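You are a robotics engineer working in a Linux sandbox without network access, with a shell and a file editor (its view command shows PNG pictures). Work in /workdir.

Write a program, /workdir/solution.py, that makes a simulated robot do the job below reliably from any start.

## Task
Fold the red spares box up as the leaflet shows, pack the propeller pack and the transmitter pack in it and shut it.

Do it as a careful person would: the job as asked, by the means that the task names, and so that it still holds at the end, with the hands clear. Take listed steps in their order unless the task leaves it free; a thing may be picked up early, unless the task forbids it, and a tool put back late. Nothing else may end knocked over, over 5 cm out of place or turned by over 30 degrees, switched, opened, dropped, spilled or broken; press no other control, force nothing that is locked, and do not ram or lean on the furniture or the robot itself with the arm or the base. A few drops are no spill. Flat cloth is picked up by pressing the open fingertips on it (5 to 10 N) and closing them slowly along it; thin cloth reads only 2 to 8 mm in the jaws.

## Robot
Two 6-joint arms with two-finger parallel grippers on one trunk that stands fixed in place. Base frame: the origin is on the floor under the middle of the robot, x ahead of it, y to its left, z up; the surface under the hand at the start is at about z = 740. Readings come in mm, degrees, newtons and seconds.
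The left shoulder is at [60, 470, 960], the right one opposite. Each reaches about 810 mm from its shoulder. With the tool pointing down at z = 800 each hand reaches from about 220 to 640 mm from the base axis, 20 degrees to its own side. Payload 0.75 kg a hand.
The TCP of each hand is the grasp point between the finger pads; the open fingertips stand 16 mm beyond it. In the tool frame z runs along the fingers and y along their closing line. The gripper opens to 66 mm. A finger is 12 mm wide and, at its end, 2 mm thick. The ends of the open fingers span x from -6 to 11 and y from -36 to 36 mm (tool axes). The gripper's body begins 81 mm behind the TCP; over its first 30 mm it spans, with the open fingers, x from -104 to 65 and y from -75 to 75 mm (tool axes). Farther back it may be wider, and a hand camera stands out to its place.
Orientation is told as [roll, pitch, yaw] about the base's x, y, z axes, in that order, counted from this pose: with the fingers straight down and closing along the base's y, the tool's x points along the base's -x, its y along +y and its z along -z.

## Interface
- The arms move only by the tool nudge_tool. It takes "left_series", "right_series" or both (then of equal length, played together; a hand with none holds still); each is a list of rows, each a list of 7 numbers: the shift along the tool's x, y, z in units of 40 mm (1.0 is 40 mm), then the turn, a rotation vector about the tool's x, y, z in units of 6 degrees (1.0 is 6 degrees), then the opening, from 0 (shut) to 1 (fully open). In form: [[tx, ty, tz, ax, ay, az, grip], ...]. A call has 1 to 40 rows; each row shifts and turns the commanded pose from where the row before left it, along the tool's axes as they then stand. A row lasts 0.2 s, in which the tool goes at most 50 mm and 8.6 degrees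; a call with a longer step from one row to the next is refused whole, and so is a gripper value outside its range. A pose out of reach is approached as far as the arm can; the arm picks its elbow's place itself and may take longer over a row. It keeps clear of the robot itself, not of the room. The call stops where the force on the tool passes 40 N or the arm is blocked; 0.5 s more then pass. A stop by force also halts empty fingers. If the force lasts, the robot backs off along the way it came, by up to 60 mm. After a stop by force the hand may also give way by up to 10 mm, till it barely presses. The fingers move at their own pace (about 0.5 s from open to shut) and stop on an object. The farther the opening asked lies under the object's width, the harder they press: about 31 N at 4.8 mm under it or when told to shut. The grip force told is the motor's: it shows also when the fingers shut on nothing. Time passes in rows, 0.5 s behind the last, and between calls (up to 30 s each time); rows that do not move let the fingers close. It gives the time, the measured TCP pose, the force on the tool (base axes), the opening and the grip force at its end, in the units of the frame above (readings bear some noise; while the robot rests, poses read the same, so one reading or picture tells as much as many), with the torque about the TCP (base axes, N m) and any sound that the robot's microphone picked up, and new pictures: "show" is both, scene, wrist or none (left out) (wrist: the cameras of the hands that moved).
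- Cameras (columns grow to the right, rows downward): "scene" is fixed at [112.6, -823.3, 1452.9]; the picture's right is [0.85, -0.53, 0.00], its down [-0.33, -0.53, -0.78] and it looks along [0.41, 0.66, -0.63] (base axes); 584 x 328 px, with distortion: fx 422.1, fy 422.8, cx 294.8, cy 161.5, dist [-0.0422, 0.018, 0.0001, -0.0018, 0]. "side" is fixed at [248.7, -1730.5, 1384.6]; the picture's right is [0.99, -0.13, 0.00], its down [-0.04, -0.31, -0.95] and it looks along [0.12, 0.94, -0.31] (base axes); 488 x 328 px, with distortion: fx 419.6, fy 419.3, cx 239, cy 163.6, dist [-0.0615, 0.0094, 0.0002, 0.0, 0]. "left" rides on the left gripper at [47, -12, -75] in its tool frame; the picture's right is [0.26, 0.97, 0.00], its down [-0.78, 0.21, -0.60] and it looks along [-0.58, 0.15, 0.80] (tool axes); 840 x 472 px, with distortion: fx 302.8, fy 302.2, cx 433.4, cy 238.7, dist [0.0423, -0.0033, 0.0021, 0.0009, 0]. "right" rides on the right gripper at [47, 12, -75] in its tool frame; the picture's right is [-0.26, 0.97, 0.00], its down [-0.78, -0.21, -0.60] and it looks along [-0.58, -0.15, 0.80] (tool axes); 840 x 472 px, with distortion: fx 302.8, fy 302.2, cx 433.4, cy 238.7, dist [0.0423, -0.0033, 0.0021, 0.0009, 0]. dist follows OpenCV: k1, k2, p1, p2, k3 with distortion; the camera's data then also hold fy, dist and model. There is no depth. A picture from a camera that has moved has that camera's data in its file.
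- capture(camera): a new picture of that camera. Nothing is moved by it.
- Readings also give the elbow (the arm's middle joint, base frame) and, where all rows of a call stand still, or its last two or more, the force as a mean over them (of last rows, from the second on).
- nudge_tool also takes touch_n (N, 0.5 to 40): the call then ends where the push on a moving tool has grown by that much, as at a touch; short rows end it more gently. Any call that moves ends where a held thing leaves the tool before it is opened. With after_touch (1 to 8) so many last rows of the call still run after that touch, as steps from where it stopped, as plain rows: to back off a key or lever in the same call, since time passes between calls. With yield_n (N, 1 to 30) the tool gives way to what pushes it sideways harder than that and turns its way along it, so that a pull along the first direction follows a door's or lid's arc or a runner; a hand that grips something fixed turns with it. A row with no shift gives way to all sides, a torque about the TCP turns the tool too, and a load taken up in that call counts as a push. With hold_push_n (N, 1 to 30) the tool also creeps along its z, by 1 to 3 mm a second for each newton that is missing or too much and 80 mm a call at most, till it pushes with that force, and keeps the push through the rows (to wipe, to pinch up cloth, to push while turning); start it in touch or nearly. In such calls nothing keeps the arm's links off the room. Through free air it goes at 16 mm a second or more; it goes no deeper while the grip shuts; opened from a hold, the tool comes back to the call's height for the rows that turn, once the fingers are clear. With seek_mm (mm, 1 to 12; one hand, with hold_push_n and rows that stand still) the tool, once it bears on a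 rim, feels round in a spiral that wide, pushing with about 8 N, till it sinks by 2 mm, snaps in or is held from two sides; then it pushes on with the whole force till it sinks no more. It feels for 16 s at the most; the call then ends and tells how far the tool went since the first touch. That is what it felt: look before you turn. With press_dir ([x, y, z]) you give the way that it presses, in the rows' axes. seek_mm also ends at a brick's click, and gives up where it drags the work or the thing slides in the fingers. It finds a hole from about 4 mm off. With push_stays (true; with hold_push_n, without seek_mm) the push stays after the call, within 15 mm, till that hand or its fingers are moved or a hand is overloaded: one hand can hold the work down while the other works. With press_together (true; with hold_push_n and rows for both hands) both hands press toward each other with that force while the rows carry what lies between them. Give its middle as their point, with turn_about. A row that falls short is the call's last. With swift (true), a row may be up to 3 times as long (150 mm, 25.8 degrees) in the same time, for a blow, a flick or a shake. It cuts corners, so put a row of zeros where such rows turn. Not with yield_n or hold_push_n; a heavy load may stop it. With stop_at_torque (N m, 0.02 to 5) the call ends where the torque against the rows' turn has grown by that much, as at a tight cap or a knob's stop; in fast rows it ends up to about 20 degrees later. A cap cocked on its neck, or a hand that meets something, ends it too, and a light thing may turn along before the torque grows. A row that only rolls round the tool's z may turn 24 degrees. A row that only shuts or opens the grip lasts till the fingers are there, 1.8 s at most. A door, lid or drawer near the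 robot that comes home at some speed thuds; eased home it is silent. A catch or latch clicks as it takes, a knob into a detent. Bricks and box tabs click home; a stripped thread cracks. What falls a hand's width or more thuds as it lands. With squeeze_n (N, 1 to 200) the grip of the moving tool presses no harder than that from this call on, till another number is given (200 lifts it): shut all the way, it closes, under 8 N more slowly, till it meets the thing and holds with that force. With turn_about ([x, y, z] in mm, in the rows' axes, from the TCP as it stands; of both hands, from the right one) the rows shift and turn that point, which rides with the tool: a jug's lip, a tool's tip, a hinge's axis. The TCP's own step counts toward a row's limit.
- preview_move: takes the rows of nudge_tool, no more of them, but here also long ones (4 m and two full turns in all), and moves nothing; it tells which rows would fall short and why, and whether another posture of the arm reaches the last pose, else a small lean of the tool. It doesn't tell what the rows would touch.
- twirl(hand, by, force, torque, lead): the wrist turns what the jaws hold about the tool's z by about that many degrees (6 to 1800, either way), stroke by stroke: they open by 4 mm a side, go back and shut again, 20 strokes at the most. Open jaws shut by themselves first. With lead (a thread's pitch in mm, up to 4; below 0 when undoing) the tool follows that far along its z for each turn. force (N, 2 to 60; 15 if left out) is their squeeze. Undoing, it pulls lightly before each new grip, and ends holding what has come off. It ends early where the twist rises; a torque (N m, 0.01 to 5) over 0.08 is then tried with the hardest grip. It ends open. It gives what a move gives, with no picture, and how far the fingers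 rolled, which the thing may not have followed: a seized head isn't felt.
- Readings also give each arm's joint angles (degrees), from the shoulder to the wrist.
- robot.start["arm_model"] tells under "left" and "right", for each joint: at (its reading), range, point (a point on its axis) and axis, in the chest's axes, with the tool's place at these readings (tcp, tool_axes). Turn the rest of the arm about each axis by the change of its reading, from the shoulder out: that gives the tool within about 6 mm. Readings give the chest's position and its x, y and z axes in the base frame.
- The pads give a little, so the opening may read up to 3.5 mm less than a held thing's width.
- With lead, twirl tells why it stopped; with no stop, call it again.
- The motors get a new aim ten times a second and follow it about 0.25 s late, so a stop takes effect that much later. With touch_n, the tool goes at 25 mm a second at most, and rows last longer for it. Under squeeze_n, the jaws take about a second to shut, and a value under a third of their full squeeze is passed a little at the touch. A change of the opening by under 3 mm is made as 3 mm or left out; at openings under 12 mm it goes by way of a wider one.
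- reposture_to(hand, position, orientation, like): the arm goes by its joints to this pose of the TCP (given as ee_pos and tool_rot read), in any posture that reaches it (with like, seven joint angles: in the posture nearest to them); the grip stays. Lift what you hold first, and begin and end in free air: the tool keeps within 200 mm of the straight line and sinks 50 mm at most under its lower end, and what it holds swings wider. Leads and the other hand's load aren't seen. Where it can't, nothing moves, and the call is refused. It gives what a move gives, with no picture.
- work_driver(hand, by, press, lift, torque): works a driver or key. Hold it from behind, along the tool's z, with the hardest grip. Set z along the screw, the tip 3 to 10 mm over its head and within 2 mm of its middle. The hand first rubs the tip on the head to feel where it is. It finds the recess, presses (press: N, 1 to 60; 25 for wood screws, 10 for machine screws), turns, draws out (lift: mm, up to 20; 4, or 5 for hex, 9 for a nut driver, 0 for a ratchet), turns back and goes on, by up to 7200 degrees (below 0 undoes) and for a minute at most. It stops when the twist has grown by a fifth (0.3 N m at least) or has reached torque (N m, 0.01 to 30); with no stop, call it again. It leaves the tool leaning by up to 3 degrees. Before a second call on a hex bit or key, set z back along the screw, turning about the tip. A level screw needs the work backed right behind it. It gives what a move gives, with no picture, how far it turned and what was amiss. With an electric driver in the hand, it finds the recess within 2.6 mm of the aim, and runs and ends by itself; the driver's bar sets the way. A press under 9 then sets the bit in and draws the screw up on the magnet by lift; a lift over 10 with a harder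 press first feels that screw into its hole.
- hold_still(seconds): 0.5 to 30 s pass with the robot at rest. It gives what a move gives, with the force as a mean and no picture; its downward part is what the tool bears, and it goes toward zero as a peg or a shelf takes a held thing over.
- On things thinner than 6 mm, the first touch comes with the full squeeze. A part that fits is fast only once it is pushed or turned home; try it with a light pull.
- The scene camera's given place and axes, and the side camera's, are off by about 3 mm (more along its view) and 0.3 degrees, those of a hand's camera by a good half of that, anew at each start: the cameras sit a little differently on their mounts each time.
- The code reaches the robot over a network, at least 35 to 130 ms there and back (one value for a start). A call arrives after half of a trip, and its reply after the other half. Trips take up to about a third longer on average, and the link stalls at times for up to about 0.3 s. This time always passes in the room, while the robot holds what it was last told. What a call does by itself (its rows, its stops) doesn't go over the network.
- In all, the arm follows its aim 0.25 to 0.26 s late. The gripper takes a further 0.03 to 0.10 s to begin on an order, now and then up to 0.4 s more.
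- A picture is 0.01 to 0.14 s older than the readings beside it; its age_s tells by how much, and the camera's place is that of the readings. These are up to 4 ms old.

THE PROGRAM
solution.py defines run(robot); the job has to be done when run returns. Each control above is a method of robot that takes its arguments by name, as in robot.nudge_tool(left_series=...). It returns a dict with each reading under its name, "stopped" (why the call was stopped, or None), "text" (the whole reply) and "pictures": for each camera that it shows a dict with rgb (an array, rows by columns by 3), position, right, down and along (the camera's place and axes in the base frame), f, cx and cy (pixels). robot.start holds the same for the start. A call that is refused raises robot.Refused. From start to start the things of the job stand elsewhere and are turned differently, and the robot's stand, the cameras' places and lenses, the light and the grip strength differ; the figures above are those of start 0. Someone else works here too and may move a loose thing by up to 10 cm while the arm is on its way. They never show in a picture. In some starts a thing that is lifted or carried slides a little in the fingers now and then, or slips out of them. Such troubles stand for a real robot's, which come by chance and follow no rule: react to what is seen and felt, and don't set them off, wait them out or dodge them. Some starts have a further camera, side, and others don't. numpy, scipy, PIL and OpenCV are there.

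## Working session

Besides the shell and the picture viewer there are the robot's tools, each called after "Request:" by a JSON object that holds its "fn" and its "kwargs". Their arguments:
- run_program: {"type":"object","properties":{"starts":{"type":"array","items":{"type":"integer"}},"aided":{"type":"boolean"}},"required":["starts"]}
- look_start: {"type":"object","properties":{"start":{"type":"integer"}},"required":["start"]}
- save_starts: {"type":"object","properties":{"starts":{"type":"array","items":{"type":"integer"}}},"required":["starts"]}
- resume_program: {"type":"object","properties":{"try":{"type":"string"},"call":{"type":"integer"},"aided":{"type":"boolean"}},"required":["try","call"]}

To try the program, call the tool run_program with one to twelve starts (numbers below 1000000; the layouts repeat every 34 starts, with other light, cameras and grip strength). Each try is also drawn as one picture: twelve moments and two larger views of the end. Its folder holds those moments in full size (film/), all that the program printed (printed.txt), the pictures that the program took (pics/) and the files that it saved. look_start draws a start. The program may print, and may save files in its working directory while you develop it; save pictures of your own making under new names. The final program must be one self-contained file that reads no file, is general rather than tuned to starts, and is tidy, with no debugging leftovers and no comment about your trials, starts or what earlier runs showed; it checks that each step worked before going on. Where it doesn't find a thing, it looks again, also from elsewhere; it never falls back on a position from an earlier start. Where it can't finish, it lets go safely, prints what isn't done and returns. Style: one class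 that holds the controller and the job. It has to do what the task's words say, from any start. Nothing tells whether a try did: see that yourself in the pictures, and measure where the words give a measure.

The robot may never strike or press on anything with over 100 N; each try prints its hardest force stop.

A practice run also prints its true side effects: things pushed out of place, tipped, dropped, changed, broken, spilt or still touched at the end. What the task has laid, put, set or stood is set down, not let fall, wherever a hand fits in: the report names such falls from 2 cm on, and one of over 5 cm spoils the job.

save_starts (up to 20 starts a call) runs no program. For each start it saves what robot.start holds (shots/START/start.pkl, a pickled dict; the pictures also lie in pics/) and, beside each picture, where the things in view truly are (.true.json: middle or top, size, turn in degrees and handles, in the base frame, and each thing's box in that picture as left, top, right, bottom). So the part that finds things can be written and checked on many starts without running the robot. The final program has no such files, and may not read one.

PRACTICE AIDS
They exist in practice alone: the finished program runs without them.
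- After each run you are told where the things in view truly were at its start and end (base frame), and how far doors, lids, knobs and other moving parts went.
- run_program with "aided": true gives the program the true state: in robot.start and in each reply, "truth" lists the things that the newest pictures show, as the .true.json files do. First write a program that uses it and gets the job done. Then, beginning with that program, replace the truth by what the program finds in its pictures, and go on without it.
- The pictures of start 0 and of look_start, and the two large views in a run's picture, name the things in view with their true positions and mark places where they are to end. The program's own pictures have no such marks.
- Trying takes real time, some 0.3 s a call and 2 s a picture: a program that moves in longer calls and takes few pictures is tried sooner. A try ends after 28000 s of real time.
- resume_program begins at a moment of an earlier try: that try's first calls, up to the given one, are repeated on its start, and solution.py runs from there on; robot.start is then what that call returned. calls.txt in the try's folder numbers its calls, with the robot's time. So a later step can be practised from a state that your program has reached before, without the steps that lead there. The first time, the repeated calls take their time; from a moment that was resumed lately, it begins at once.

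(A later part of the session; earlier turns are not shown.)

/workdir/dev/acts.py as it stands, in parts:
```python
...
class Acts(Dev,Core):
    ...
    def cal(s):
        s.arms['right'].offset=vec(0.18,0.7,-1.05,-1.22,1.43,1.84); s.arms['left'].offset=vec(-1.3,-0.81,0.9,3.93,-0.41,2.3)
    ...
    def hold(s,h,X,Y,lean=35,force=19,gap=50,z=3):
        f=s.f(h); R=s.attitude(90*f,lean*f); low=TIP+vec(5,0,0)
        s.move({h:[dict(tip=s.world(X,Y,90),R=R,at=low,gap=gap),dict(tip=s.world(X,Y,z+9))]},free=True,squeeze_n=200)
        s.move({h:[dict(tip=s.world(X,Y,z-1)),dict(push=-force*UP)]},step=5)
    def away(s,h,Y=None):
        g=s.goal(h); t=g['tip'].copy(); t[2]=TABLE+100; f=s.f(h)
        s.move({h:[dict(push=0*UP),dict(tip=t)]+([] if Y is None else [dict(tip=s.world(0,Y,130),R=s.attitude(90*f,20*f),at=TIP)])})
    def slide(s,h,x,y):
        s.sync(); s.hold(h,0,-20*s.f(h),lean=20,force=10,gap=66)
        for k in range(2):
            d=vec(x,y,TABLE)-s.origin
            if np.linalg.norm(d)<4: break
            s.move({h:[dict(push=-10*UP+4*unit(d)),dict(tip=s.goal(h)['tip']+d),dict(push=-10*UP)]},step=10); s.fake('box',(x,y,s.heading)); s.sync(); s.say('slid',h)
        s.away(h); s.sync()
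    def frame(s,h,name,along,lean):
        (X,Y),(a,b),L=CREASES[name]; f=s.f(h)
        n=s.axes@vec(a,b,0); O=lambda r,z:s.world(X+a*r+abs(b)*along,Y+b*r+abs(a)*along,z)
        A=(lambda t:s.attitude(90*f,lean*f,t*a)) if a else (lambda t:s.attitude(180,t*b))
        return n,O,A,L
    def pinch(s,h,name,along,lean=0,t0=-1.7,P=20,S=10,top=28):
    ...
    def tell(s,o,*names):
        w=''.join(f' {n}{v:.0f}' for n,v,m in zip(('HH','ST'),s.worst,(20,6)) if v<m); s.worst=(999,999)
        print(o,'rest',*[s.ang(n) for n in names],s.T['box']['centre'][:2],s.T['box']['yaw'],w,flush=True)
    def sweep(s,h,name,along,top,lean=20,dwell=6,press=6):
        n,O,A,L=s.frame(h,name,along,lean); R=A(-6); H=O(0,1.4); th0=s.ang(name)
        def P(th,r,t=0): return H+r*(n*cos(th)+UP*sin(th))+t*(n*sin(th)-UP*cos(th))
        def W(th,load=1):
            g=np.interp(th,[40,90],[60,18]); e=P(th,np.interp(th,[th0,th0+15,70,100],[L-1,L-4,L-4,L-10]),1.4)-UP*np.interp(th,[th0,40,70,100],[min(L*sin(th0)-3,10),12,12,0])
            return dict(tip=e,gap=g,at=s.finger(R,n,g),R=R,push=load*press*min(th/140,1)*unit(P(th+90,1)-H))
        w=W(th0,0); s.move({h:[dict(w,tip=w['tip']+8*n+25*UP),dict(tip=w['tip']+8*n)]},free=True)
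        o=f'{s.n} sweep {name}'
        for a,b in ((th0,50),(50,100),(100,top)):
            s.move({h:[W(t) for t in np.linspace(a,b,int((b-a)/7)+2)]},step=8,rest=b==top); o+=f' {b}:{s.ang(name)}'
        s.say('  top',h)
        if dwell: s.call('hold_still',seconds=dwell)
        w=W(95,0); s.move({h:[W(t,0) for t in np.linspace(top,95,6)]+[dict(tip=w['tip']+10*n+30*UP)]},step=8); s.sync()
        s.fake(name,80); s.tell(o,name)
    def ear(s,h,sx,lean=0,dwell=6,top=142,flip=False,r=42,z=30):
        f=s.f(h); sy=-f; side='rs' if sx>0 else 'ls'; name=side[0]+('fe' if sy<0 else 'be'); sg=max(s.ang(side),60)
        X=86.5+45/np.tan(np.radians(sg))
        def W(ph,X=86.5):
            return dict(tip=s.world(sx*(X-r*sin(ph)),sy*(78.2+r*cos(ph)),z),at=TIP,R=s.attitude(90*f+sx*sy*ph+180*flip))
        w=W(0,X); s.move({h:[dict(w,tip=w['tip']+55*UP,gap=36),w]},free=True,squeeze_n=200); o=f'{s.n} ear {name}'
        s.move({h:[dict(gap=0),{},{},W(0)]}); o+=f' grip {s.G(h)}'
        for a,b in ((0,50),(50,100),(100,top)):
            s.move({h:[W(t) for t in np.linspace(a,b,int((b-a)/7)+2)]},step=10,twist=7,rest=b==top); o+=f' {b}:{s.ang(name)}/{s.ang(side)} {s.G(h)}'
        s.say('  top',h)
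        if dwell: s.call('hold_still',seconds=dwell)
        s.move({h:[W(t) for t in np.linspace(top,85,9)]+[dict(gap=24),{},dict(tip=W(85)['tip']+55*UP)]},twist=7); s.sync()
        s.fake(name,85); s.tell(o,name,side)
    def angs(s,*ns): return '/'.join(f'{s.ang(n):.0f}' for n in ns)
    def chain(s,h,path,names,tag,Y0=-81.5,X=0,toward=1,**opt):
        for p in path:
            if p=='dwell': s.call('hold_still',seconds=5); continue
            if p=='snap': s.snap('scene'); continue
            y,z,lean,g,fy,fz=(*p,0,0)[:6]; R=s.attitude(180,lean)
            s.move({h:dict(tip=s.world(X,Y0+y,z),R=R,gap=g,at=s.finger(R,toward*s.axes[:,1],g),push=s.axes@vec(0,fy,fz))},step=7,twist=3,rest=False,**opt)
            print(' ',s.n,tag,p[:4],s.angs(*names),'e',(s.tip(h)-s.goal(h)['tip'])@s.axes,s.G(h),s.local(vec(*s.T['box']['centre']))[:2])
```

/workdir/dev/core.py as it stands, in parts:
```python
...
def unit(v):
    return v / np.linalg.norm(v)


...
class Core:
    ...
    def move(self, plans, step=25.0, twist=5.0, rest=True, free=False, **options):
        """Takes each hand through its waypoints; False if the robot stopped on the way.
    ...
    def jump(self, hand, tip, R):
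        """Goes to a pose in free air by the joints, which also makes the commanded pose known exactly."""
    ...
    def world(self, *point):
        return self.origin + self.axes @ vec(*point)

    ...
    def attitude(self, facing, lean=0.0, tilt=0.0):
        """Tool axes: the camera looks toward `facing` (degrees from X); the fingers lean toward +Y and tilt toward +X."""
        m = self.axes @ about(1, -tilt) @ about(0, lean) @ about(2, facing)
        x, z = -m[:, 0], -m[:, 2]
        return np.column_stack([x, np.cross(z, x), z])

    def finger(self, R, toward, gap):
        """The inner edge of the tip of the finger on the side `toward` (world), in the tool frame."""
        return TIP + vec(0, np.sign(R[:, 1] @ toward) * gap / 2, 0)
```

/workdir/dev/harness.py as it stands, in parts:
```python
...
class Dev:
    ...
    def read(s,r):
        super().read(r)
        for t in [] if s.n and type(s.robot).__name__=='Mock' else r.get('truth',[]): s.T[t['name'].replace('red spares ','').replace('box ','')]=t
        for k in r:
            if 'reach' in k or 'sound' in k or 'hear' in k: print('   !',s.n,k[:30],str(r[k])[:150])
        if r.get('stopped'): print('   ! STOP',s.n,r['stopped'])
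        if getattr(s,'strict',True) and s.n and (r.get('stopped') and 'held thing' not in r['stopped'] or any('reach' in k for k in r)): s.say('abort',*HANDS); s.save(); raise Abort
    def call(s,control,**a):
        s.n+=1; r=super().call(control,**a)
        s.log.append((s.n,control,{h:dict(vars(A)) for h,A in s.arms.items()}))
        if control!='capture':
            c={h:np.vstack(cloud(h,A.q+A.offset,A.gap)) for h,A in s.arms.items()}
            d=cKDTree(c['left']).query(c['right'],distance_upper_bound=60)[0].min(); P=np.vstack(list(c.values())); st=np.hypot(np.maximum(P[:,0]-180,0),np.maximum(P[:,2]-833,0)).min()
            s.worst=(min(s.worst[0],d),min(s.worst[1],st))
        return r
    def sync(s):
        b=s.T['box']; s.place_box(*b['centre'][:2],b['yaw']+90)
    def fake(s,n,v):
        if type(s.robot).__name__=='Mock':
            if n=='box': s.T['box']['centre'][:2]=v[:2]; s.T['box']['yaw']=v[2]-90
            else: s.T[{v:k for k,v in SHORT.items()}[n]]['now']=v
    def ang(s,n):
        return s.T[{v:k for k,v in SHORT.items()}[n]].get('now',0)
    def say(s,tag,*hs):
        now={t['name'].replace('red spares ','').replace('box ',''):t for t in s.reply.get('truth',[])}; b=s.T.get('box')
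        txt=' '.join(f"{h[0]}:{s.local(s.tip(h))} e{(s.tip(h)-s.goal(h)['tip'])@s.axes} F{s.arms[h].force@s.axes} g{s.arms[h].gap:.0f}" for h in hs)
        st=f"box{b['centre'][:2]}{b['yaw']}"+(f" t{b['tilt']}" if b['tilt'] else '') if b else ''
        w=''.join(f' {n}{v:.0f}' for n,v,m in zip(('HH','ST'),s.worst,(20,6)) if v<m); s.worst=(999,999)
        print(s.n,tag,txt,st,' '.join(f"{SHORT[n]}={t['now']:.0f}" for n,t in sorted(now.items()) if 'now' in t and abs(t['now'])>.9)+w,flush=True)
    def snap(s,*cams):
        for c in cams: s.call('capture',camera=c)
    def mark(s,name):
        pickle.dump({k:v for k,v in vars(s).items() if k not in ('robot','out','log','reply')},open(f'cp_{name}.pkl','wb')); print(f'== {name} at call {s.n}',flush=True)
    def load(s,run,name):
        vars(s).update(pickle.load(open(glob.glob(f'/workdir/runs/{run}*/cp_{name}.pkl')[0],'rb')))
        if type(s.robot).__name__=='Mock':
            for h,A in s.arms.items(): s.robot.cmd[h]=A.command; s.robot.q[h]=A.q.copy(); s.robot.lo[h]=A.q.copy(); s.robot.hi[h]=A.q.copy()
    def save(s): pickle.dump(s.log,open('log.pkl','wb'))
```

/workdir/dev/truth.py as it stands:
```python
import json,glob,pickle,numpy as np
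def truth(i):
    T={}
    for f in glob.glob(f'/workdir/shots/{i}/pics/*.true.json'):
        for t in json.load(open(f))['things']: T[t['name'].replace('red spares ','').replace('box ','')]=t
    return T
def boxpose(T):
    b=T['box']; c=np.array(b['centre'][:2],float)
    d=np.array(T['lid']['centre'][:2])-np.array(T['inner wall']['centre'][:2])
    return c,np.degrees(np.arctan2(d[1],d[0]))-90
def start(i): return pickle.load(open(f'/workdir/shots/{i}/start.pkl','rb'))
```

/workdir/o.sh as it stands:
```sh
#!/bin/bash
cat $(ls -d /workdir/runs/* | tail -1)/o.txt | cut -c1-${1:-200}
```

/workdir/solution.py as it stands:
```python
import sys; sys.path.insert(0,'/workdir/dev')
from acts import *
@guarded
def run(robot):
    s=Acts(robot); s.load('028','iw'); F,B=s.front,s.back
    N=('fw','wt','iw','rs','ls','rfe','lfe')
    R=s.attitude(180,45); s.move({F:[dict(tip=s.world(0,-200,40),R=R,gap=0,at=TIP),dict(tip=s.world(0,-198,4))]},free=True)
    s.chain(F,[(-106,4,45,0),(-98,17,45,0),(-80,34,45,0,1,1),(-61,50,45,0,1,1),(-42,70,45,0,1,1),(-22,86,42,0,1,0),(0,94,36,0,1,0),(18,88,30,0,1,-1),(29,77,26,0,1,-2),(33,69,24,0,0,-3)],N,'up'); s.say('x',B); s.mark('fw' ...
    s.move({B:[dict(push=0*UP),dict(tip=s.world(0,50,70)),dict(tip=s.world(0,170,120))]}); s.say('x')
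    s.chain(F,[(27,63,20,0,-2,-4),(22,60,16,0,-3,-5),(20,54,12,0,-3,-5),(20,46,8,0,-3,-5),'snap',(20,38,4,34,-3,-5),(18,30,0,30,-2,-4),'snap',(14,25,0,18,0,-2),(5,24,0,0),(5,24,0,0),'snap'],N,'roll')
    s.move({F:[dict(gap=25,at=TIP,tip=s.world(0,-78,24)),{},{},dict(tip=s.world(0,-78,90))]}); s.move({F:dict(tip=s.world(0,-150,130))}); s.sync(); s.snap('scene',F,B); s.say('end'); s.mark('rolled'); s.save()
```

Request:
{"fn": "resume_program", "kwargs": {"try": "runs/028_start17", "call": 106, "aided": true}}

```text
start 17: the program ran to its end; ended at 359 s after 29 calls; force stops 0; side effects: none; picture: runs/031_start17/film.png
truly, at the start (base frame, mm): red spares box middle [361.0, -15.0, 741.0], turned 180.0 degrees; propeller pack middle [392.0, 272.0, 749.0], turned -150.0 degrees; red spares box inside top [361.0, -17.0, 743.0], turned 180.0 degrees; transmitter pack middle [654.0, 157.0, 749.0], turned 97.0 degrees; red spares box right side middle [249.0, -15.0, 741.0], turned to 0.0 degrees (shut 90.0, open 0.0); red spares box right back ear middle [249.0, -122.0, 741.0], turned to 0.0 degrees (shut 90.0, open 0.0); red spares box back wall middle [361.0, -122.0, 741.0], turned to -0.0 degrees (shut 90.0, open 0.0); red spares box right front ear middle [249.0, 93.0, 741.0], turned to -0.0 degrees (shut 90.0, open 0.0); red spares box front wall middle [361.0, 92.0, 741.0], turned to -0.0 degrees (shut 90.0, open 0.0); red spares box right lid wing middle [259.0, -227.0, 741.0], turned to 0.0 degrees (shut 90.0, open 0.0); red spares box lid middle [361.0, -224.0, 741.0], turned to 0.0 degrees (shut 90.0, open 0.0); red spares box wall top middle [361.0, 121.0, 741.0], turned to -0.0 degrees (shut 90.0, open 0.0); red spares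 box left side middle [473.0, -15.0, 741.0], turned to 0.0 degrees (shut 90.0, open 0.0); red spares box left back ear middle [473.0, -122.0, 741.0], turned to 0.0 degrees (shut 90.0, open 0.0); red spares box inner wall middle [361.0, 150.0, 741.0], turned to -0.0 degrees (shut 90.0, open 0.0); red spares box left front ear middle [473.0, 92.0, 741.0], turned to -0.0 degrees (shut 90.0, open 0.0)
truly, at the end (base frame, mm): red spares box middle [363.0, -5.0, 741.0], turned -177.0 degrees; propeller pack middle [392.0, 279.0, 749.0], turned -156.0 degrees; red spares box inside top [363.0, -7.0, 743.0], turned -177.0 degrees; transmitter pack middle [654.0, 157.0, 749.0], turned 97.0 degrees; red spares box inner wall middle [357.0, 104.0, 812.0], turned to 33.9 degrees (shut 90.0, open 0.0); red spares box wall top middle [357.0, 109.0, 785.0], turned to 18.7 degrees (shut 90.0, open 0.0); red spares box front wall middle [358.0, 92.0, 762.0], turned to 52.0 degrees (shut 90.0, open 0.0); red spares box lid middle [376.0, -214.0, 741.0], turned to 0.0 degrees (shut 90.0, open 0.0); red spares box left front ear middle [420.0, 80.0, 771.0], turned to 83.3 degrees (shut 90.0, open 0.0); red spares box back wall middle [370.0, -112.0, 741.0], turned to -0.0 degrees (shut 90.0, open 0.0); red spares box right back ear middle [300.0, -91.0, 775.0], turned to 82.9 degrees (shut 90.0, open 0.0); red spares box right front ear middle [291.0, 72.0, 775.0], turned to 83.6 degrees (shut 90.0, open 0.0); red spares box left back ear middle [431.0, -83.0, 771.0], turned to 83.1 degrees (shut 90.0, open 0.0); red spares box right lid wing middle [274.0, -223.0, 742.0], turned to 0.1 degrees (shut 90.0, open 0.0); red spares box left lid wing middle [477.0, -211.0, 742.0], turned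 to 0.1 degrees (shut 90.0, open 0.0); red spares box lid flap middle [381.0, -311.0, 742.0], turned to 0.0 degrees (shut 90.0, open 0.0)
truly, parts that move: red spares box right side turns from 90 (shut) to 0 (open) degrees: 0 at the start, 0 to 81.7 on the way, 70.4 at the end; red spares box right back ear turns from 90 (shut) to 0 (open) degrees: 0 at the start, 0 to 83.1 on the way, 82.9 at the end; red spares box back wall turns from 90 (shut) to 0 (open) degrees: -0 at the start, -0 to 0.1 on the way, -0 at the end; red spares box right front ear turns from 90 (shut) to 0 (open) degrees: -0 at the start, -0 to 116.8 on the way, 83.6 at the end; red spares box front wall turns from 90 (shut) to 0 (open) degrees: -0 at the start, -0 to 91.9 on the way, 52 at the end; red spares box right lid wing turns from 90 (shut) to 0 (open) degrees: 0 at the start, 0 to 0.1 on the way, 0.1 at the end; red spares box lid turns from 90 (shut) to 0 (open) degrees: 0 at the start, -0.1 to 0 on the way, 0 at the end; red spares box wall top turns from 90 (shut) to 0 (open) degrees: -0 at the start, -0 to 36.4 on the way, 18.7 at the end
```

```bash
cd /workdir && ./o.sh 220
```

```text
  108 up (-106, 4, 45, 0) 0/5/8/70/80/83/83 e [ 0.8 -0.6 -1.4] 0.0/22.5 [0. 0.]
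  109 up (-98, 17, 45, 0) -0/10/13/70/80/83/83 e [ 0.2 -3.1 -3.6] 0.0/22.8 [0.1 1. ]
  110 up (-80, 34, 45, 0) 1/24/30/70/80/83/83 e [-1.9 -2.6 -0.6] 0.0/22.8 [-0.9  2. ]
  111 up (-61, 50, 45, 0) 18/25/28/70/80/83/83 e [-0.9 -2.9 -2.4] 0.0/23.3 [-0.9  2. ]
  112 up (-42, 70, 45, 0) 42/20/22/70/80/83/83 e [-0.8 -2.6 -1.4] 0.0/22.6 [-0.9  2. ]
  113 up (-22, 86, 42, 0) 59/19/21/70/80/83/83 e [ 0.3 -2.9 -3. ] 0.0/22.4 [-0.9  2. ]
  114 up (0, 94, 36, 0) 72/19/21/70/80/83/85 e [-2.1 -3.1 -0.4] 0.0/22.6 [0.1 2. ]
  115 up (18, 88, 30, 0) 84/19/22/70/79/87/88 e [-2.1 -1.5  0.9] 0.0/22.7 [0.1 2. ]
  116 up (29, 77, 26, 0) 92/24/26/70/79/101/96 e [-2.4 -0.5  2.1] 0.0/22.1 [0.1 2. ]
  117 up (33, 69, 24, 0) 92/32/32/72/79/106/98 e [-2.3  0.6  3.8] 0.0/22.8 [0.1 2. ]
117 x r:[ 0.8 40.2  1.6] e[ 0.8  2.2 -0.4] F[-3.8 -4.2 12.2] g8 box[363.0, -3.0]-177.0 fw=92 iw=32 lbe=83 lfe=98 ls=79 rbe=83 rfe=106 rs=72 wt=32 HH17
== fw at call 117
118 x  box[363.0, -3.0]-177.0 fw=92 iw=32 lbe=83 lfe=98 ls=79 rbe=83 rfe=107 rs=72 wt=34
  119 roll (27, 63, 20, 0) 85/36/40/73/79/101/88 e [-2.4  2.   6.6] 0.0/22.2 [0.1 2. ]
  120 roll (22, 60, 16, 0) 81/36/45/73/79/95/87 e [-2.2  2.4  9.4] 0.0/22.3 [0.1 2. ]
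  121 roll (20, 54, 12, 0) 81/35/48/74/79/96/87 e [-2.2  4.8 14.6] 0.0/22.4 [0.1 2. ]
  122 roll (20, 46, 8, 0) 83/33/52/75/79/100/88 e [-2.4  7.7 21. ] 0.0/22.1 [0.1 2. ]
  124 roll (20, 38, 4, 34) 80/22/70/75/79/96/87 e [-2.9 17.7 29.6] 36.2/6.0 [0.1 1. ]
  125 roll (18, 30, 0, 30) 83/27/66/77/79/102/88 e [-3.4 14.8 34.1] 29.5/0.1 [-1.3 -5.9]
  127 roll (14, 25, 0, 18) 92/33/59/81/81/116/100 e [-3.  16.5 35.8] 17.8/0.5 [-1.3 -5.9]
  128 roll (5, 24, 0, 0) 92/36/57/82/81/117/100 e [-6.1 14.8 35.4] 0.0/26.1 [-4.   0.2]
  129 roll (5, 24, 0, 0) 92/36/57/82/81/117/100 e [-6.1 14.9 35.2] 0.0/25.7 [-4.   0.2]
135 end  box[363.0, -5.0]-177.0 fw=52 iw=34 lbe=83 lfe=83 rbe=83 rfe=84 wt=19
== rolled at call 135
```

```bash
cd /workdir && tail -n +4 runs/024_start17/solution.py; cat runs/024_start17/o.txt | cut -c1-200; tail -n +4 runs/023_start17/solution.py;  cat runs/023_start17/o.txt | cut -c1-200; for r in 019 020 021 022; do echo $r; grep -i "sweep\|top" runs/${r}_start17/o.txt | cut -c1-170; done
```

```text
def run(robot):
    s=Acts(robot); s.load('023','ls'); F,B=s.front,s.back
    s.slide(B,396,-80)
    for name in ('rs',):
        s.pinch(B,name,50,lean=8); s.hold(F,0,-55); s.sweep(B,name,45,140); s.away(F,-170); s.away(B); s.mark(name)
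    s.slide(B,365,-70)
    s.hold(F,0,-60)
    for sx in (-1,1): s.ear(B,sx,lean=15)
    s.away(F,-170); s.away(B,150); s.snap('scene'); s.say('end'); s.mark('back'); s.save()
26 slid r:[-0.2 20.6  1.7] e[ 4.2 -0.1 -0.3] F[4.7 2.5 8.5] g66 box[392.0, -79.0]176.0 lbe=-1 lfe=-1 ls=80
27 slid r:[-0.8 21.   1.6] e[ 4.  -0.7 -0.4] F[ 2.2 -0.7  7.7] g66 box[396.0, -79.0]175.0 lbe=-1 lfe=-1 ls=80
32 pinch rs z-0.9 grip 59.2/9.1 0.3 | 53.5/8.2 33.2 rest 12.0 [400.0, -82.0] 175.0 
40   top r:[54.6 43.1 29.8] e[-1.2 -1.9  0.9] F[ 1.4 -2.7  2.8] g18 box[413.0, -77.0]179.0 lbe=-1 lfe=-1 ls=79 rs=120
37 sweep rs 50:31.8 100:78.5 140:120.2 rest 70.0 [413.0, -77.0] 179.0 
== rs at call 44
47 slid r:[ 3.6 19.1  1.8] e[ 0.7  4.2 -0.2] F[-2.1  0.8  6.8] g66 box[367.0, -75.0]-178.0 lbe=-1 lfe=-1 ls=79 rs=70
48 slid r:[ 4.6 18.   1.7] e[ 0.8  4.1 -0.3] F[-2.2 -0.8  7.2] g66 box[366.0, -71.0]-178.0 lbe=-1 lfe=-1 ls=79 rs=69
52 ear lbe 60:15.7/116.3 110:0.2/132.2 145:0.7/115.0 squeeze 0.0/16.4 0.7/94.7 rest 0.7 80.0 [364.0, -69.0] -179.0 
   ! STOP 61 stopped in row 4 (right hand): the force on the tool passed its limit at 40 N (the readings are from after the stop); the commanded pose is now the measured one
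61 abort l:[ -7.8 -64.8   5.8] e[-6.9 -5.9  3.8] F[-1.3 -2.   4.3] g49 r:[ 60.9 103.   33.7] e[-2.7 38.5  0.7] F[-0.8 -2.3  6.2] g54 box[370.0, -63.0]-179.0 t2 bw=-8 fw=2 lfe=-1 ls=80 lid=6 rbe=34 rs=
    s=Acts(robot); s.sync(); s.cal(); F,B=s.front,s.back
    s.jump(F,s.world(0,-200,150),s.attitude(90,25)); s.jump(B,s.world(0,100,150),s.attitude(-90,-25))
    s.slide(B,385,-90); s.mark('A')
    for name in ('ls','rs'):
        s.pinch(B,name,50,lean=8); s.hold(F,0,-55); s.sweep(B,name,45,140); s.away(F,-170); s.away(B); s.mark(name)
    s.hold(F,0,-55)
    for sx in (-1,1): s.ear(B,sx)
    s.away(F,-170); s.away(B,150); s.snap('scene'); s.say('end'); s.mark('back'); s.save()
5 slid r:[-2.8 28.   1.8] e[ 4.7  0.1 -0.2] F[3.6 0.5 5.7] g66 box[378.0, -82.0]179.0 
6 slid r:[-4.  30.8  2. ] e[ 3.5  0.9 -0. ] F[2.4 1.1 5.4] g66 box[385.0, -88.0]179.0 
== A at call 7
11 pinch ls z-1.7 grip 64.5/7.7 0.2 | 53.8/0.0 12.0 rest 12.0 [370.0, -90.0] 178.0 
19   top r:[-52.5  46.1  30.7] e[3.4 1.1 1.7] F[-1.3  1.   5. ] g18 box[366.0, -90.0]176.0 lbe=-3 lfe=-3 ls=136 HH20
16 sweep ls 50:38.9 100:91.3 140:136.2 rest 80.0 [365.0, -90.0] 176.0  HH20
== ls at call 23
   ! 24 right hand out of reach, appro row 13 (row 13: the arm would meet the robot's body; short by 7.0 mm and 0.0 degrees)
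   ! 25 right hand out of reach, appro row 1 (row 1: the arm would meet the robot's body; short by 13.0 mm and 1.0 degrees)
27 pinch rs z10.8 grip 53.8/0.1 0.2 | 50.8/0.0 0.2 rest 0.2 [367.0, -91.0] 177.0  ST0
   ! 32 right hand out of reach, appro row 4 (row 4: the arm would meet the robot's body; short by 5.0 mm and 0.0 degrees)
   ! 33 right hand out of reach, appro row 1 (row 1: the arm would meet the robot's body; short by 7.0 mm and 1.0 degrees)
35   top r:[84.3 60.3  6.3] e[ 28.5  15.3 -22.6] F[ 1.1  1.4 -2.4] g18 box[367.0, -91.0]177.0 lbe=-1 lfe=-1 ls=80 ST0
32 sweep rs 50:0.2 100:0.2 140:0.2 rest 0.2 [367.0, -91.0] 177.0 
== rs at call 39
42 ear lbe 60:-1.4/67.8 110:-1.4/67.8 145:-1.4/67.8 squeeze 0.0/3.5 -1.4/67.8 rest -1.4 67.8 [367.0, -91.0] 177.0  HH6
   ! 49 right hand out of reach, appro row 10 (row 10: the arm would meet the robot's body; short by 24.0 mm and 0.0 degrees)
   ! 50 right hand out of reach, appro row 1 (row 1: the arm would meet the robot's body; short by 10.0 mm and 0.0 degrees)
   ! STOP 88 stopped in row 2 (right hand): the arm was blocked (hand on the robot's body); the commanded pose is now the measured one
   ! 89 right hand out of reach, appro row 1 (row 1: the arm would meet the robot's body; short by 12.0 mm and 2.0 degrees)
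   ! 90 right hand out of reach, appro row 1 (row 1: the arm would meet the robot's body; short by 10.0 mm and 0.0 degrees)
   ! 91 right hand out of reach, appro row 1 (row 1: the arm would meet the robot's body; short by 3.0 mm and 0.0 degrees)
   ! STOP 116 stopped in row 31 (right hand): the arm was blocked (hand on the robot's body); the commanded pose is now the measured one
   ! 117 right hand out of reach, appro row 1 (row 1: the arm would meet the robot's body; short by 24.0 mm and 1.0 degrees)
60 ear rbe 60:0.1/0.1 110:0.1/0.1 145:0.1/0.1 squeeze 0.0/26.0 0.1/0.1 rest 0.0 0.0 [366.0, -89.0] 177.0  ST0
   ! 142 right hand out of reach, appro row 22 (row 22: the arm is stretched; short by 12.0 mm and 0.0 degrees)
   ! 143 right hand out of reach, appro row 1 (row 1: the arm is stretched; short by 25.0 mm and 0.0 degrees)
144 end  box[366.0, -89.0]177.0 ls=68 ST0
== back at call 144
019
020
021
022
18   top r:[-48.3  47.1  22.3] e[ 7.5  2.1 -6.7] F[ 1.6  1.3 -1.8] g17 box[385, -90]180.0 ls=10 HH1
15 sweep ls 50:15 100:15 140:15 rest 80 [385, -90] 180.0  HH1
34   top r:[52.2 46.4 27.2] e[-3.6  1.4 -1.7] F[-1.9 -2.1 -1.1] g20 box[385, -90]180.0 ls=10 HH3 ST6
31 sweep rs 50:15 100:15 140:15 rest 80 [385, -90] 180.0  HH3
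```

```bash
cd /workdir && cat > solution.py <<'E'
import sys; sys.path.insert(0,'/workdir/dev')
from acts import *
@guarded
def run(robot):
    s=Acts(robot); s.load('023','ls'); F,B=s.front,s.back; h=B; name='ls'
    s.hold(F,0,-55); s.sync()
    n,O,A,L=s.frame(h,name,40,20); R=A(-6); H=O(0,1.4)
    def P(th,r,t=0): return H+r*(n*cos(th)+UP*sin(th))+t*(n*sin(th)-UP*cos(th))
    def W(th,f): return dict(tip=P(th,L-9,1.4),gap=18,at=s.finger(R,n,18),R=R,push=f*unit(P(th+90,1)-H))
    w=W(70,0); s.move({h:[dict(w,tip=w['tip']+50*UP),w]},free=True)
    for top,f,dw in ((140,6,6),(140,6,30),(150,10,6),(155,16,6),(160,24,6),(160,32,6)):
        s.move({h:[W(t,4*(t-70)/70) for t in np.linspace(75,135,8)]+[W(top,f)]},step=8); a=s.ang(name); s.call('hold_still',seconds=dw); s.say(f'top {top} {f} {a}',h)
        s.move({h:[W(135,3)]+[W(t,0) for t in np.linspace(125,70,6)]},step=8); s.call('hold_still',seconds=2); s.sync(); print('   rest',s.ang(name))
    s.move({h:dict(tip=w['tip']+50*UP)}); s.away(F); s.save()
E
python3 dev/mock.py 17 2>&1 | tail -4; grep 'HH[0-9]*\|ST[0-9]*' /tmp/mock/o.txt
```

```text
ok left [ 46.  26.  78.  15.  33. -82.] [ 52.  52.  90.  43.  52. -62.]
ok right [ 32.  32.  81.  24.  42. -73.] [ 37.  40. 100.  30.  58. -67.]
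44 top 160 24 80.0 r:[-22.1  51.5  -3. ] e[ 25.3  11.5 -20.1] F[0. 0. 0.] g18 box[367.0, -91.0]177.0  HH19
```

Request:
{"fn": "resume_program", "kwargs": {"try": "runs/023_start17", "call": 23, "aided": true}}

```text
start 17: the program ran to its end; ended at 182 s after 24 calls; force stops 1, the hardest at 40 N; side effects: kit box is still touched; kit box left side is still touched; picture: runs/032_start17/film.png
truly, at the start (base frame, mm): red spares box middle [361.0, -15.0, 741.0], turned 180.0 degrees; propeller pack middle [392.0, 272.0, 749.0], turned -150.0 degrees; red spares box inside top [361.0, -17.0, 743.0], turned 180.0 degrees; transmitter pack middle [654.0, 157.0, 749.0], turned 97.0 degrees; red spares box right side middle [249.0, -15.0, 741.0], turned to 0.0 degrees (shut 90.0, open 0.0); red spares box right back ear middle [249.0, -122.0, 741.0], turned to 0.0 degrees (shut 90.0, open 0.0); red spares box back wall middle [361.0, -122.0, 741.0], turned to -0.0 degrees (shut 90.0, open 0.0); red spares box right front ear middle [249.0, 93.0, 741.0], turned to -0.0 degrees (shut 90.0, open 0.0); red spares box front wall middle [361.0, 92.0, 741.0], turned to -0.0 degrees (shut 90.0, open 0.0); red spares box right lid wing middle [259.0, -227.0, 741.0], turned to 0.0 degrees (shut 90.0, open 0.0); red spares box lid middle [361.0, -224.0, 741.0], turned to 0.0 degrees (shut 90.0, open 0.0); red spares box wall top middle [361.0, 121.0, 741.0], turned to -0.0 degrees (shut 90.0, open 0.0); red spares box left side middle [473.0, -15.0, 741.0], turned to 0.0 degrees (shut 90.0, open 0.0); red spares box left back ear middle [473.0, -122.0, 741.0], turned to 0.0 degrees (shut 90.0, open 0.0); red spares box inner wall middle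 [361.0, 150.0, 741.0], turned to -0.0 degrees (shut 90.0, open 0.0); red spares box left front ear middle [473.0, 92.0, 741.0], turned to -0.0 degrees (shut 90.0, open 0.0)
truly, at the end (base frame, mm): red spares box middle [360.0, -90.0, 741.0], turned 175.0 degrees; propeller pack middle [392.0, 272.0, 749.0], turned -150.0 degrees; red spares box inside top [360.0, -92.0, 743.0], turned 175.0 degrees; transmitter pack middle [654.0, 157.0, 749.0], turned 97.0 degrees; red spares box left back ear middle [424.0, -182.0, 776.0], turned to -76.2 degrees (shut 90.0, open 0.0); red spares box front wall middle [370.0, 17.0, 742.0], turned to 0.1 degrees (shut 90.0, open 0.0); red spares box left side middle [422.0, -96.0, 751.0], turned to 159.4 degrees (shut 90.0, open 0.0); red spares box wall top middle [373.0, 45.0, 742.0], turned to 0.0 degrees (shut 90.0, open 0.0); red spares box left front ear middle [440.0, -12.0, 777.0], turned to -76.3 degrees (shut 90.0, open 0.0); red spares box back wall middle [350.0, -197.0, 742.0], turned to 0.1 degrees (shut 90.0, open 0.0); red spares box inner wall middle [375.0, 74.0, 742.0], turned to -0.0 degrees (shut 90.0, open 0.0); red spares box right front ear middle [258.0, 27.0, 742.0], turned to 0.0 degrees (shut 90.0, open 0.0); red spares box right side middle [248.0, -80.0, 742.0], turned to 0.2 degrees (shut 90.0, open 0.0); red spares box right back ear middle [238.0, -186.0, 742.0], turned to 0.2 degrees (shut 90.0, open 0.0); red spares box lid middle [340.0, -299.0, 742.0], turned to -0.2 degrees (shut 90.0, open 0.0); red spares box left lid wing middle [441.0, -311.0, 742.0], turned to 0.0 degrees (shut 90.0, open 0.0)
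truly, parts that move: red spares box right side turns from 90 (shut) to 0 (open) degrees: 0 at the start, 0 to 0.2 on the way, 0.2 at the end; red spares box right back ear turns from 90 (shut) to 0 (open) degrees: 0 at the start, 0 to 0.2 on the way, 0.2 at the end; red spares box back wall turns from 90 (shut) to 0 (open) degrees: -0 at the start, -0 to 0.1 on the way, 0.1 at the end; red spares box right front ear turns from 90 (shut) to 0 (open) degrees: -0 at the start, -0 to -0 on the way, 0 at the end; red spares box front wall turns from 90 (shut) to 0 (open) degrees: -0 at the start, -0 to 0.2 on the way, 0.1 at the end; red spares box right lid wing turns from 90 (shut) to 0 (open) degrees: 0 at the start, 0 to 0 on the way, 0 at the end; red spares box lid turns from 90 (shut) to 0 (open) degrees: 0 at the start, -0.2 to 0 on the way, -0.2 at the end; red spares box wall top turns from 90 (shut) to 0 (open) degrees: -0 at the start, -0 to -0 on the way, 0 at the end
```

```bash
cd /workdir && ./o.sh 220
```

```text
28 top 140 6 138.8 r:[-53.7  40.2  31. ] e[1.4 0.2 1.4] F[-6.7 -3.   2.4] g18 box[366.0, -90.0]176.0 lbe=-9 lfe=-9 ls=139 HH18
   rest 82.4
32 top 140 6 137.9 r:[-54.9  40.2  31.4] e[ 3.  -0.7  1.8] F[-4.6 -2.2  4.7] g18 box[364.0, -90.0]176.0 lbe=-7 lfe=-7 ls=138 HH18
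   rest 82.4
36 top 150 10 143.5 r:[-52.8  41.1  27.3] e[1.7 0.2 3.6] F[-2.8 -1.3  7.9] g18 box[363.0, -89.0]176.0 lbe=-22 lfe=-22 ls=144 HH16
   rest 84.4
40 top 155 16 148.6 r:[-49.4  42.3  21.1] e[4.3 0.4 0.6] F[-9.8 -6.7  8.1] g19 box[362.0, -90.0]175.0 lbe=-53 lfe=-53 ls=153 HH11
   rest 82.7
44 top 160 24 160.8 r:[-46.7  42.7  15.8] e[ 7.2  2.8 -1.3] F[-10.7  -5.8  15.7] g19 box[360.0, -90.0]175.0 lbe=-78 lfe=-78 ls=161 HH10
   rest 83.1
   ! STOP 47 stopped in row 18 (right hand): the force on the tool passed its limit at 40 N (the readings are from after the stop); the commanded pose is now the measured one
47 abort l:[  1.2 -55.8   5.3] e[ 5.2 -0.4  3.3] F[ 3.1 -3.8  6. ] g49 r:[-51.3  42.9  16.4] e[ 4.5  3.2 -0.7] F[1.6 3.7 5.5] g18 box[360.0, -90.0]175.0 lbe=-76 lfe=-76 ls=159
```

```bash
cd /workdir && cat > solution.py <<'E'
import sys; sys.path.insert(0,'/workdir/dev')
from acts import *
@guarded
def run(robot):
    s=Acts(robot); s.load('023','ls'); F,B=s.front,s.back; h=B; name='ls'
    s.hold(F,0,-55)
    for top,f,dw in ((142,8,6),(146,11,6),(150,13,6),(154,15,6),(158,18,6)):
        s.sync(); n,O,A,L=s.frame(h,name,42,20); R=A(-6); H=O(0,1.4)
        def P(th,r,t=0): return H+r*(n*cos(th)+UP*sin(th))+t*(n*sin(th)-UP*cos(th))
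        def W(th,f): return dict(tip=P(th,L-9,1.4),gap=0,at=s.finger(R,n,0),R=R,push=f*unit(P(th+90,1)-H))
        w=W(60,0); s.move({h:[dict(w,tip=w['tip']+50*UP),w]},free=True)
        s.move({h:[W(t,4*(t-70)/70) for t in np.linspace(75,135,8)]+[W(top,f)]},step=8); a=s.ang(name); s.call('hold_still',seconds=dw); s.say(f'top {top} {f} {a}',h)
        s.move({h:[W(135,3)]+[W(t,0) for t in np.linspace(125,60,6)]+[dict(tip=w['tip']+50*UP)]},step=8); s.call('hold_still',seconds=2); s.sync(); print('   rest',s.angs(name,'lbe','lfe'),s.ang(name))
    s.away(F); s.save()
E
python3 dev/mock.py 17 2>&1 | tail -4; grep 'HH[0-9]*\|ST[0-9]*' /tmp/mock/o.txt
```

```text
  File "/workdir/dev/mock.py", line 20, in nudge_tool
    w=np.array(w); assert np.linalg.norm(w[:3])*40<=50 and np.linalg.norm(w[3:6])*6<=8.6 and 0<=w[6]<=1,w
                          ^^^^^^^^^^^^^^^^^^^^^^^^^^^^^^^^^^^^^^^^^^^^^^^^^^^^^^^^^^^^^^^^^^^^^^^^^^^^^
AssertionError: [ 0.6  0.1  1.1 -0.3  0.2  0.2  0. ]
```

Request:
{"fn": "resume_program", "kwargs": {"try": "runs/023_start17", "call": 23, "aided": true}}

```text
start 17: the program ran to its end; ended at 174 s after 28 calls; force stops 0; side effects: none; picture: runs/033_start17/film.png
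truly, at the start (base frame, mm): red spares box middle [361.0, -15.0, 741.0], turned 180.0 degrees; propeller pack middle [392.0, 272.0, 749.0], turned -150.0 degrees; red spares box inside top [361.0, -17.0, 743.0], turned 180.0 degrees; transmitter pack middle [654.0, 157.0, 749.0], turned 97.0 degrees; red spares box right side middle [249.0, -15.0, 741.0], turned to 0.0 degrees (shut 90.0, open 0.0); red spares box right back ear middle [249.0, -122.0, 741.0], turned to 0.0 degrees (shut 90.0, open 0.0); red spares box back wall middle [361.0, -122.0, 741.0], turned to -0.0 degrees (shut 90.0, open 0.0); red spares box right front ear middle [249.0, 93.0, 741.0], turned to -0.0 degrees (shut 90.0, open 0.0); red spares box front wall middle [361.0, 92.0, 741.0], turned to -0.0 degrees (shut 90.0, open 0.0); red spares box right lid wing middle [259.0, -227.0, 741.0], turned to 0.0 degrees (shut 90.0, open 0.0); red spares box lid middle [361.0, -224.0, 741.0], turned to 0.0 degrees (shut 90.0, open 0.0); red spares box wall top middle [361.0, 121.0, 741.0], turned to -0.0 degrees (shut 90.0, open 0.0); red spares box left side middle [473.0, -15.0, 741.0], turned to 0.0 degrees (shut 90.0, open 0.0); red spares box left back ear middle [473.0, -122.0, 741.0], turned to 0.0 degrees (shut 90.0, open 0.0); red spares box inner wall middle [361.0, 150.0, 741.0], turned to -0.0 degrees (shut 90.0, open 0.0); red spares box left front ear middle [473.0, 92.0, 741.0], turned to -0.0 degrees (shut 90.0, open 0.0)
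truly, at the end (base frame, mm): red spares box middle [361.0, -92.0, 742.0], turned 174.0 degrees; propeller pack middle [392.0, 272.0, 749.0], turned -150.0 degrees; red spares box inside top [361.0, -94.0, 743.0], turned 174.0 degrees; transmitter pack middle [654.0, 157.0, 749.0], turned 97.0 degrees; red spares box left side middle [445.0, -100.0, 767.0], turned to 95.8 degrees (shut 90.0, open 0.0); red spares box left back ear middle [455.0, -200.0, 769.0], turned to -44.3 degrees (shut 90.0, open 0.0); red spares box front wall middle [372.0, 15.0, 742.0], turned to 0.1 degrees (shut 90.0, open 0.0); red spares box wall top middle [374.0, 43.0, 742.0], turned to 0.0 degrees (shut 90.0, open 0.0); red spares box left front ear middle [475.0, -4.0, 769.0], turned to -44.7 degrees (shut 90.0, open 0.0); red spares box inner wall middle [377.0, 72.0, 742.0], turned to -0.0 degrees (shut 90.0, open 0.0); red spares box back wall middle [351.0, -199.0, 742.0], turned to -0.0 degrees (shut 90.0, open 0.0); red spares box right front ear middle [260.0, 26.0, 742.0], turned to 0.0 degrees (shut 90.0, open 0.0); red spares box right side middle [250.0, -81.0, 742.0], turned to 0.2 degrees (shut 90.0, open 0.0); red spares box left lid wing middle [442.0, -313.0, 742.0], turned to 0.0 degrees (shut 90.0, open 0.0); leaflet middle [678.0, -168.0, 873.0], turned -93.0 degrees; red spares box lid middle [341.0, -300.0, 741.0], turned to 0.0 degrees (shut 90.0, open 0.0)
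truly, parts that move: red spares box right side turns from 90 (shut) to 0 (open) degrees: 0 at the start, 0 to 0.2 on the way, 0.2 at the end; red spares box right back ear turns from 90 (shut) to 0 (open) degrees: 0 at the start, 0 to 0.2 on the way, 0.2 at the end; red spares box back wall turns from 90 (shut) to 0 (open) degrees: -0 at the start, -0 to 0.1 on the way, -0 at the end; red spares box right front ear turns from 90 (shut) to 0 (open) degrees: -0 at the start, -0 to -0 on the way, 0 at the end; red spares box front wall turns from 90 (shut) to 0 (open) degrees: -0 at the start, -0 to 0.2 on the way, 0.1 at the end; red spares box right lid wing turns from 90 (shut) to 0 (open) degrees: 0 at the start, 0 to 0 on the way, 0 at the end; red spares box lid turns from 90 (shut) to 0 (open) degrees: 0 at the start, -0.1 to 0 on the way, 0 at the end; red spares box wall top turns from 90 (shut) to 0 (open) degrees: -0 at the start, -0 to -0 on the way, 0 at the end
```

```bash
cd /workdir && ./o.sh 220
```

```text
28 top 142 8 141.4 r:[-52.1  42.4  29.9] e[2.  0.4 1.4] F[-6.2 -3.4  5.4] g0 box[365.0, -90.0]176.0 lbe=-14 lfe=-15 ls=142
   rest 84/-1/-1 84.2
33 top 146 11 144.7 r:[-50.1  43.7  27.7] e[2.2 1.7 1.5] F[-8.4 -5.5  4.7] g0 box[363.0, -90.0]176.0 lbe=-27 lfe=-27 ls=146
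   rest 87/-12/-12 86.7
38 top 150 13 148.5 r:[-47.6  44.1  24.6] e[3.  2.1 0.9] F[-10.4  -4.6   6.2] g0 box[361.0, -90.0]175.0 lbe=-43 lfe=-43 ls=150 HH18
   rest 89/-21/-21 89.4
43 top 154 15 155.4 r:[-44.3  46.3  19.8] e[ 4.9  4.3 -1.3] F[-8.  -3.8  6.7] g0 box[360.0, -90.0]174.0 lbe=-70 lfe=-70 ls=158 HH16
   rest 94/-38/-38 94.1
48 top 158 18 160.8 r:[-44.8  44.5  17.9] e[ 3.1  2.5 -0.6] F[-12.1  -5.9  11.1] g0 box[359.0, -90.0]174.0 lbe=-78 lfe=-79 ls=161 HH15
   rest 96/-44/-45 95.9
```

```bash
cd /workdir && python3 - <<'E'
t=open('dev/acts.py').read()
a=t.index('    def sweep'); b=t.index('    def ear')
t=t[:a]+'''    def other(s,h): return s.back if h==s.front else s.front
    def sweep(s,h,name,along,top,lean=20,dwell=6,press=11,held=19,stiff=4.5):
        n,O,A,L=s.frame(h,name,along,lean); R=A(-6); H=O(0,1.4); th0=s.ang(name); o2=s.other(h)
        def P(th,r,t=0): return H+r*(n*cos(th)+UP*sin(th))+t*(n*sin(th)-UP*cos(th))
        def W(th,load=1):
            g=np.interp(th,[40,90],[60,0]); e=P(th,np.interp(th,[th0,th0+15,70,100],[L-1,L-4,L-4,L-9]),1.4)-UP*np.interp(th,[th0,40,70,100],[min(L*sin(th0)-3,10),12,12,0])
            F=np.interp(th,[0,135,top],[0,stiff,press])*unit(P(th+90+np.interp(th,[120,150],[0,15]),1)-H)
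            return dict(tip=e,gap=g,at=s.finger(R,n,g),R=R,push=load*F)
        def both(ws,**k): s.move({h:ws,o2:[dict(push=-held*UP-w['push']*vec(1,1,0)) for w in ws]},step=8,**k)
        w=W(th0,0); s.move({h:[dict(w,tip=w['tip']+8*n+25*UP),dict(tip=w['tip']+8*n)]},free=True)
        o=f'{s.n} sweep {name}'
        for a,b in ((th0,50),(50,100),(100,top)):
            both([W(t) for t in np.linspace(a,b,int((b-a)/7)+2)],rest=b==top); o+=f' {b}:{s.ang(name)}'
        if dwell: s.call('hold_still',seconds=dwell)
        s.say('  top',h)
        w=W(90,0); both([W(135,.5)]+[W(t,0) for t in np.linspace(125,90,5)]+[dict(w,tip=w['tip']+10*n+30*UP)]); s.sync()
        s.fake(name,80); s.tell(o,name)
'''+t[b:]
t=t.replace("w=W(0,X); s.move({h:[dict(w,tip=w['tip']+55*UP,gap=36),w]}","p0=s.ang(name); w=W(p0,X); s.move({h:[dict(w,tip=w['tip']+55*UP,gap=36),w]}").replace("[dict(gap=0),{},{},W(0)]","[dict(gap=0),{},{},W(p0)]").replace("((0,50),(50,100),(100,top)):\n            s.move({h:[W(t) for t in np.linspace(a,b,int((b-a)/7)+2)]},step=10,twist=7","((p0,50),(50,100),(100,top)):\n            s.move({h:[W(t) for t in np.linspace(a,b,int((b-a)/7)+2)]},step=10,twist=7")
open('dev/acts.py','w').write(t)
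E
tail -n +4 runs/025_start17/solution.py; cat runs/025_start17/o.txt | cut -c1-180
```

```text
def run(robot):
    s=Acts(robot); s.load('024','rs'); F,B=s.front,s.back
    s.slide(B,365,-60)
    s.hold(F,0,-120,lean=32,force=14)
    s.ear(B,-1); s.ear(B,1,flip=True)
    s.away(F,-170); s.away(B,150); s.snap('scene'); s.say('end'); s.mark('back')
    s.slide(F,365,50); s.away(F,-170); s.hold(B,0,120,lean=32,force=14)
    s.ear(F,-1); s.ear(F,1,flip=True)
    s.away(F,-200); s.away(B,150); s.snap('scene'); s.say('end'); s.mark('ears'); s.save()
47 slid r:[ 4.5 18.6  1.9] e[ 0.7  4.8 -0.1] F[-1.   0.   5.9] g66 box[368.0, -66.0]-178.0 lbe=-1 lfe=-1 ls=79 rs=70
48 slid r:[ 4.9 18.7  1.6] e[ 0.1  5.9 -0.4] F[ 0.5  4.6 10.4] g66 box[366.0, -61.0]-178.0 lbe=-1 lfe=-1 ls=79 rs=69
56   top r:[-63.4  50.1  30.3] e[-2.7  5.   0.3] F[2.9 5.7 0. ] g2 box[366.0, -60.0]-178.0 lbe=143 lfe=-1 ls=90 rs=69
52 ear lbe grip 1.8/33.7 50:49.5/90.4 1.8/33.3 100:99.8/90.0 1.8/33.4 142:142.7/89.9 1.8/33.0 rest 84.0 80.2 [366.0, -60.0] -178.0 
63   top r:[60.4 43.8 32.3] e[-0.3 -1.3  2.3] F[-0.8 -2.5  1.4] g2 box[365.0, -60.0]-178.0 lbe=84 lfe=-1 ls=80 rbe=142 rs=90
59 ear rbe grip 1.8/32.9 50:50.9/90.5 1.8/33.1 100:100.4/90.3 1.8/32.9 142:142.5/90.1 1.8/33.3 rest 83.9 70.2 [365.0, -60.0] -178.0 
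68 end  box[366.0, -61.0]-178.0 lbe=84 lfe=-1 rbe=84
== back at call 68
71 slid l:[  1.4 -38.9   4.9] e[2.8 2.  2.9] F[2.2 0.9 6.2] g64 box[365.0, 29.0]-177.0 lbe=84 ls=80 rbe=83 rs=70
72 slid l:[  0.9 -42.8   4.6] e[2.3 2.2 2.6] F[0.4 2.5 9.2] g64 box[366.0, 46.0]-176.0 lbe=84 ls=80 rbe=83 rs=69
81   top l:[-61.4 -44.   32.4] e[-0.7  1.1  2.4] F[-3.   5.6  1.7] g2 box[367.0, 46.0]-177.0 lbe=84 lfe=141 ls=90 rbe=83 rs=69
77 ear lfe grip 1.8/33.0 50:49.9/90.0 1.8/33.0 100:99.4/90.2 1.8/33.1 142:141.4/89.8 1.8/33.1 rest 83.3 80.5 [367.0, 46.0] -177.0 
88   top l:[ 61.  -43.6  31.9] e[0.4 1.5 1.9] F[ 2.3 -3.8 -0.2] g2 box[367.0, 45.0]-177.0 lbe=84 lfe=83 rbe=83 rfe=142 rs=91
84 ear rfe grip 1.8/33.1 50:51.1/90.4 1.8/33.0 100:100.1/90.3 1.8/32.8 142:142.1/90.6 1.8/32.6 rest 83.7 70.4 [367.0, 45.0] -177.0 
93 end  box[367.0, 46.0]-177.0 lbe=83 lfe=83 rbe=83 rfe=84
== ears at call 93
```

```bash
cd /workdir && cat > solution.py <<'E'
import sys; sys.path.insert(0,'/workdir/dev')
from acts import *
@guarded
def run(robot):
    s=Acts(robot); s.load('018','slid') if 0 else None; s.sync(); s.cal(); F,B=s.front,s.back
    s.jump(F,s.world(0,-200,150),s.attitude(90,25)); s.jump(B,s.world(0,100,150),s.attitude(-90,-25))
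    s.slide(B,385,-80)
    for name in ('ls','rs'):
        if name=='rs': s.slide(B,396,-80)
        s.pinch(B,name,50,lean=8); s.hold(F,0,-55); s.sync(); s.sweep(B,name,48,149); s.away(F,-170); s.away(B); s.mark(name)
    s.slide(B,370,-20)
    s.hold(F,0,-120,lean=32,force=14); s.sync()
    s.ear(B,-1,top=146); s.ear(B,1,flip=True,top=146)
    s.away(F,-170); s.away(B,150); s.mark('back')
    s.hold(B,0,120,lean=32,force=14); s.sync()
    s.ear(F,-1,top=130); s.ear(F,1,flip=True,top=130)
    s.away(F,-200); s.away(B,150); s.snap('scene'); s.say('end'); s.mark('ears')
    for k in range(3):
        s.pinch(F,'iw',0,top=42); print(s.angs('fw','wt','iw'))
        if s.ang('wt')+s.ang('iw')>11: break
    s.hold(B,0,38,lean=24,force=16,gap=8); s.sync(); s.mark('iw')
    N=('fw','wt','iw','rs','ls','rfe','lfe')
    R=s.attitude(180,45); s.move({F:[dict(tip=s.world(0,-200,40),R=R,gap=0,at=TIP),dict(tip=s.world(0,-198,4))]},free=True)
    s.chain(F,[(-106,4,45,0),(-98,17,45,0),(-80,34,45,0,1,1),(-61,50,45,0,1,1),(-42,70,45,0,1,1),(-22,86,42,0,1,0),(0,94,36,0,1,0),(18,88,30,0,1,-1),(29,77,26,0,1,-2),(33,67,24,0,0,-3)],N,'up'); s.say('x',B); s.mark('fw')
    s.move({B:[dict(push=0*UP),dict(tip=s.world(0,50,70)),dict(tip=s.world(0,170,120))]}); s.say('x')
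    s.chain(F,[(33,58,20,0,-1,-4),(32,48,14,0,-2,-5),'snap',(29,38,4,38,-2,-5),(23,29,0,30,-2,-4),'snap',(14,23,0,18,0,-2),(5,22,0,0),(5,22,0,0),'snap'],N,'roll')
    s.move({F:[dict(gap=25,at=TIP,tip=s.world(0,-78,24)),{},{},dict(tip=s.world(0,-78,90))]}); s.move({F:dict(tip=s.world(0,-150,130))}); s.sync(); s.snap('scene',F,B); s.say('end'); s.mark('rolled'); s.save()
E
python3 dev/mock.py 17 2>&1 | tail -4; grep 'HH[0-9]*\|ST[0-9]*' /tmp/mock/o.txt | cut -c1-150
```

```text
ok left [  24.    9.   51.  -26.   27. -106.] [ 61.  67. 123.  87. 100. 148.]
ok right [  30.    9.   59.  -33.   10. -117.] [ 62.  54. 126.  69.  80. 145.]
```

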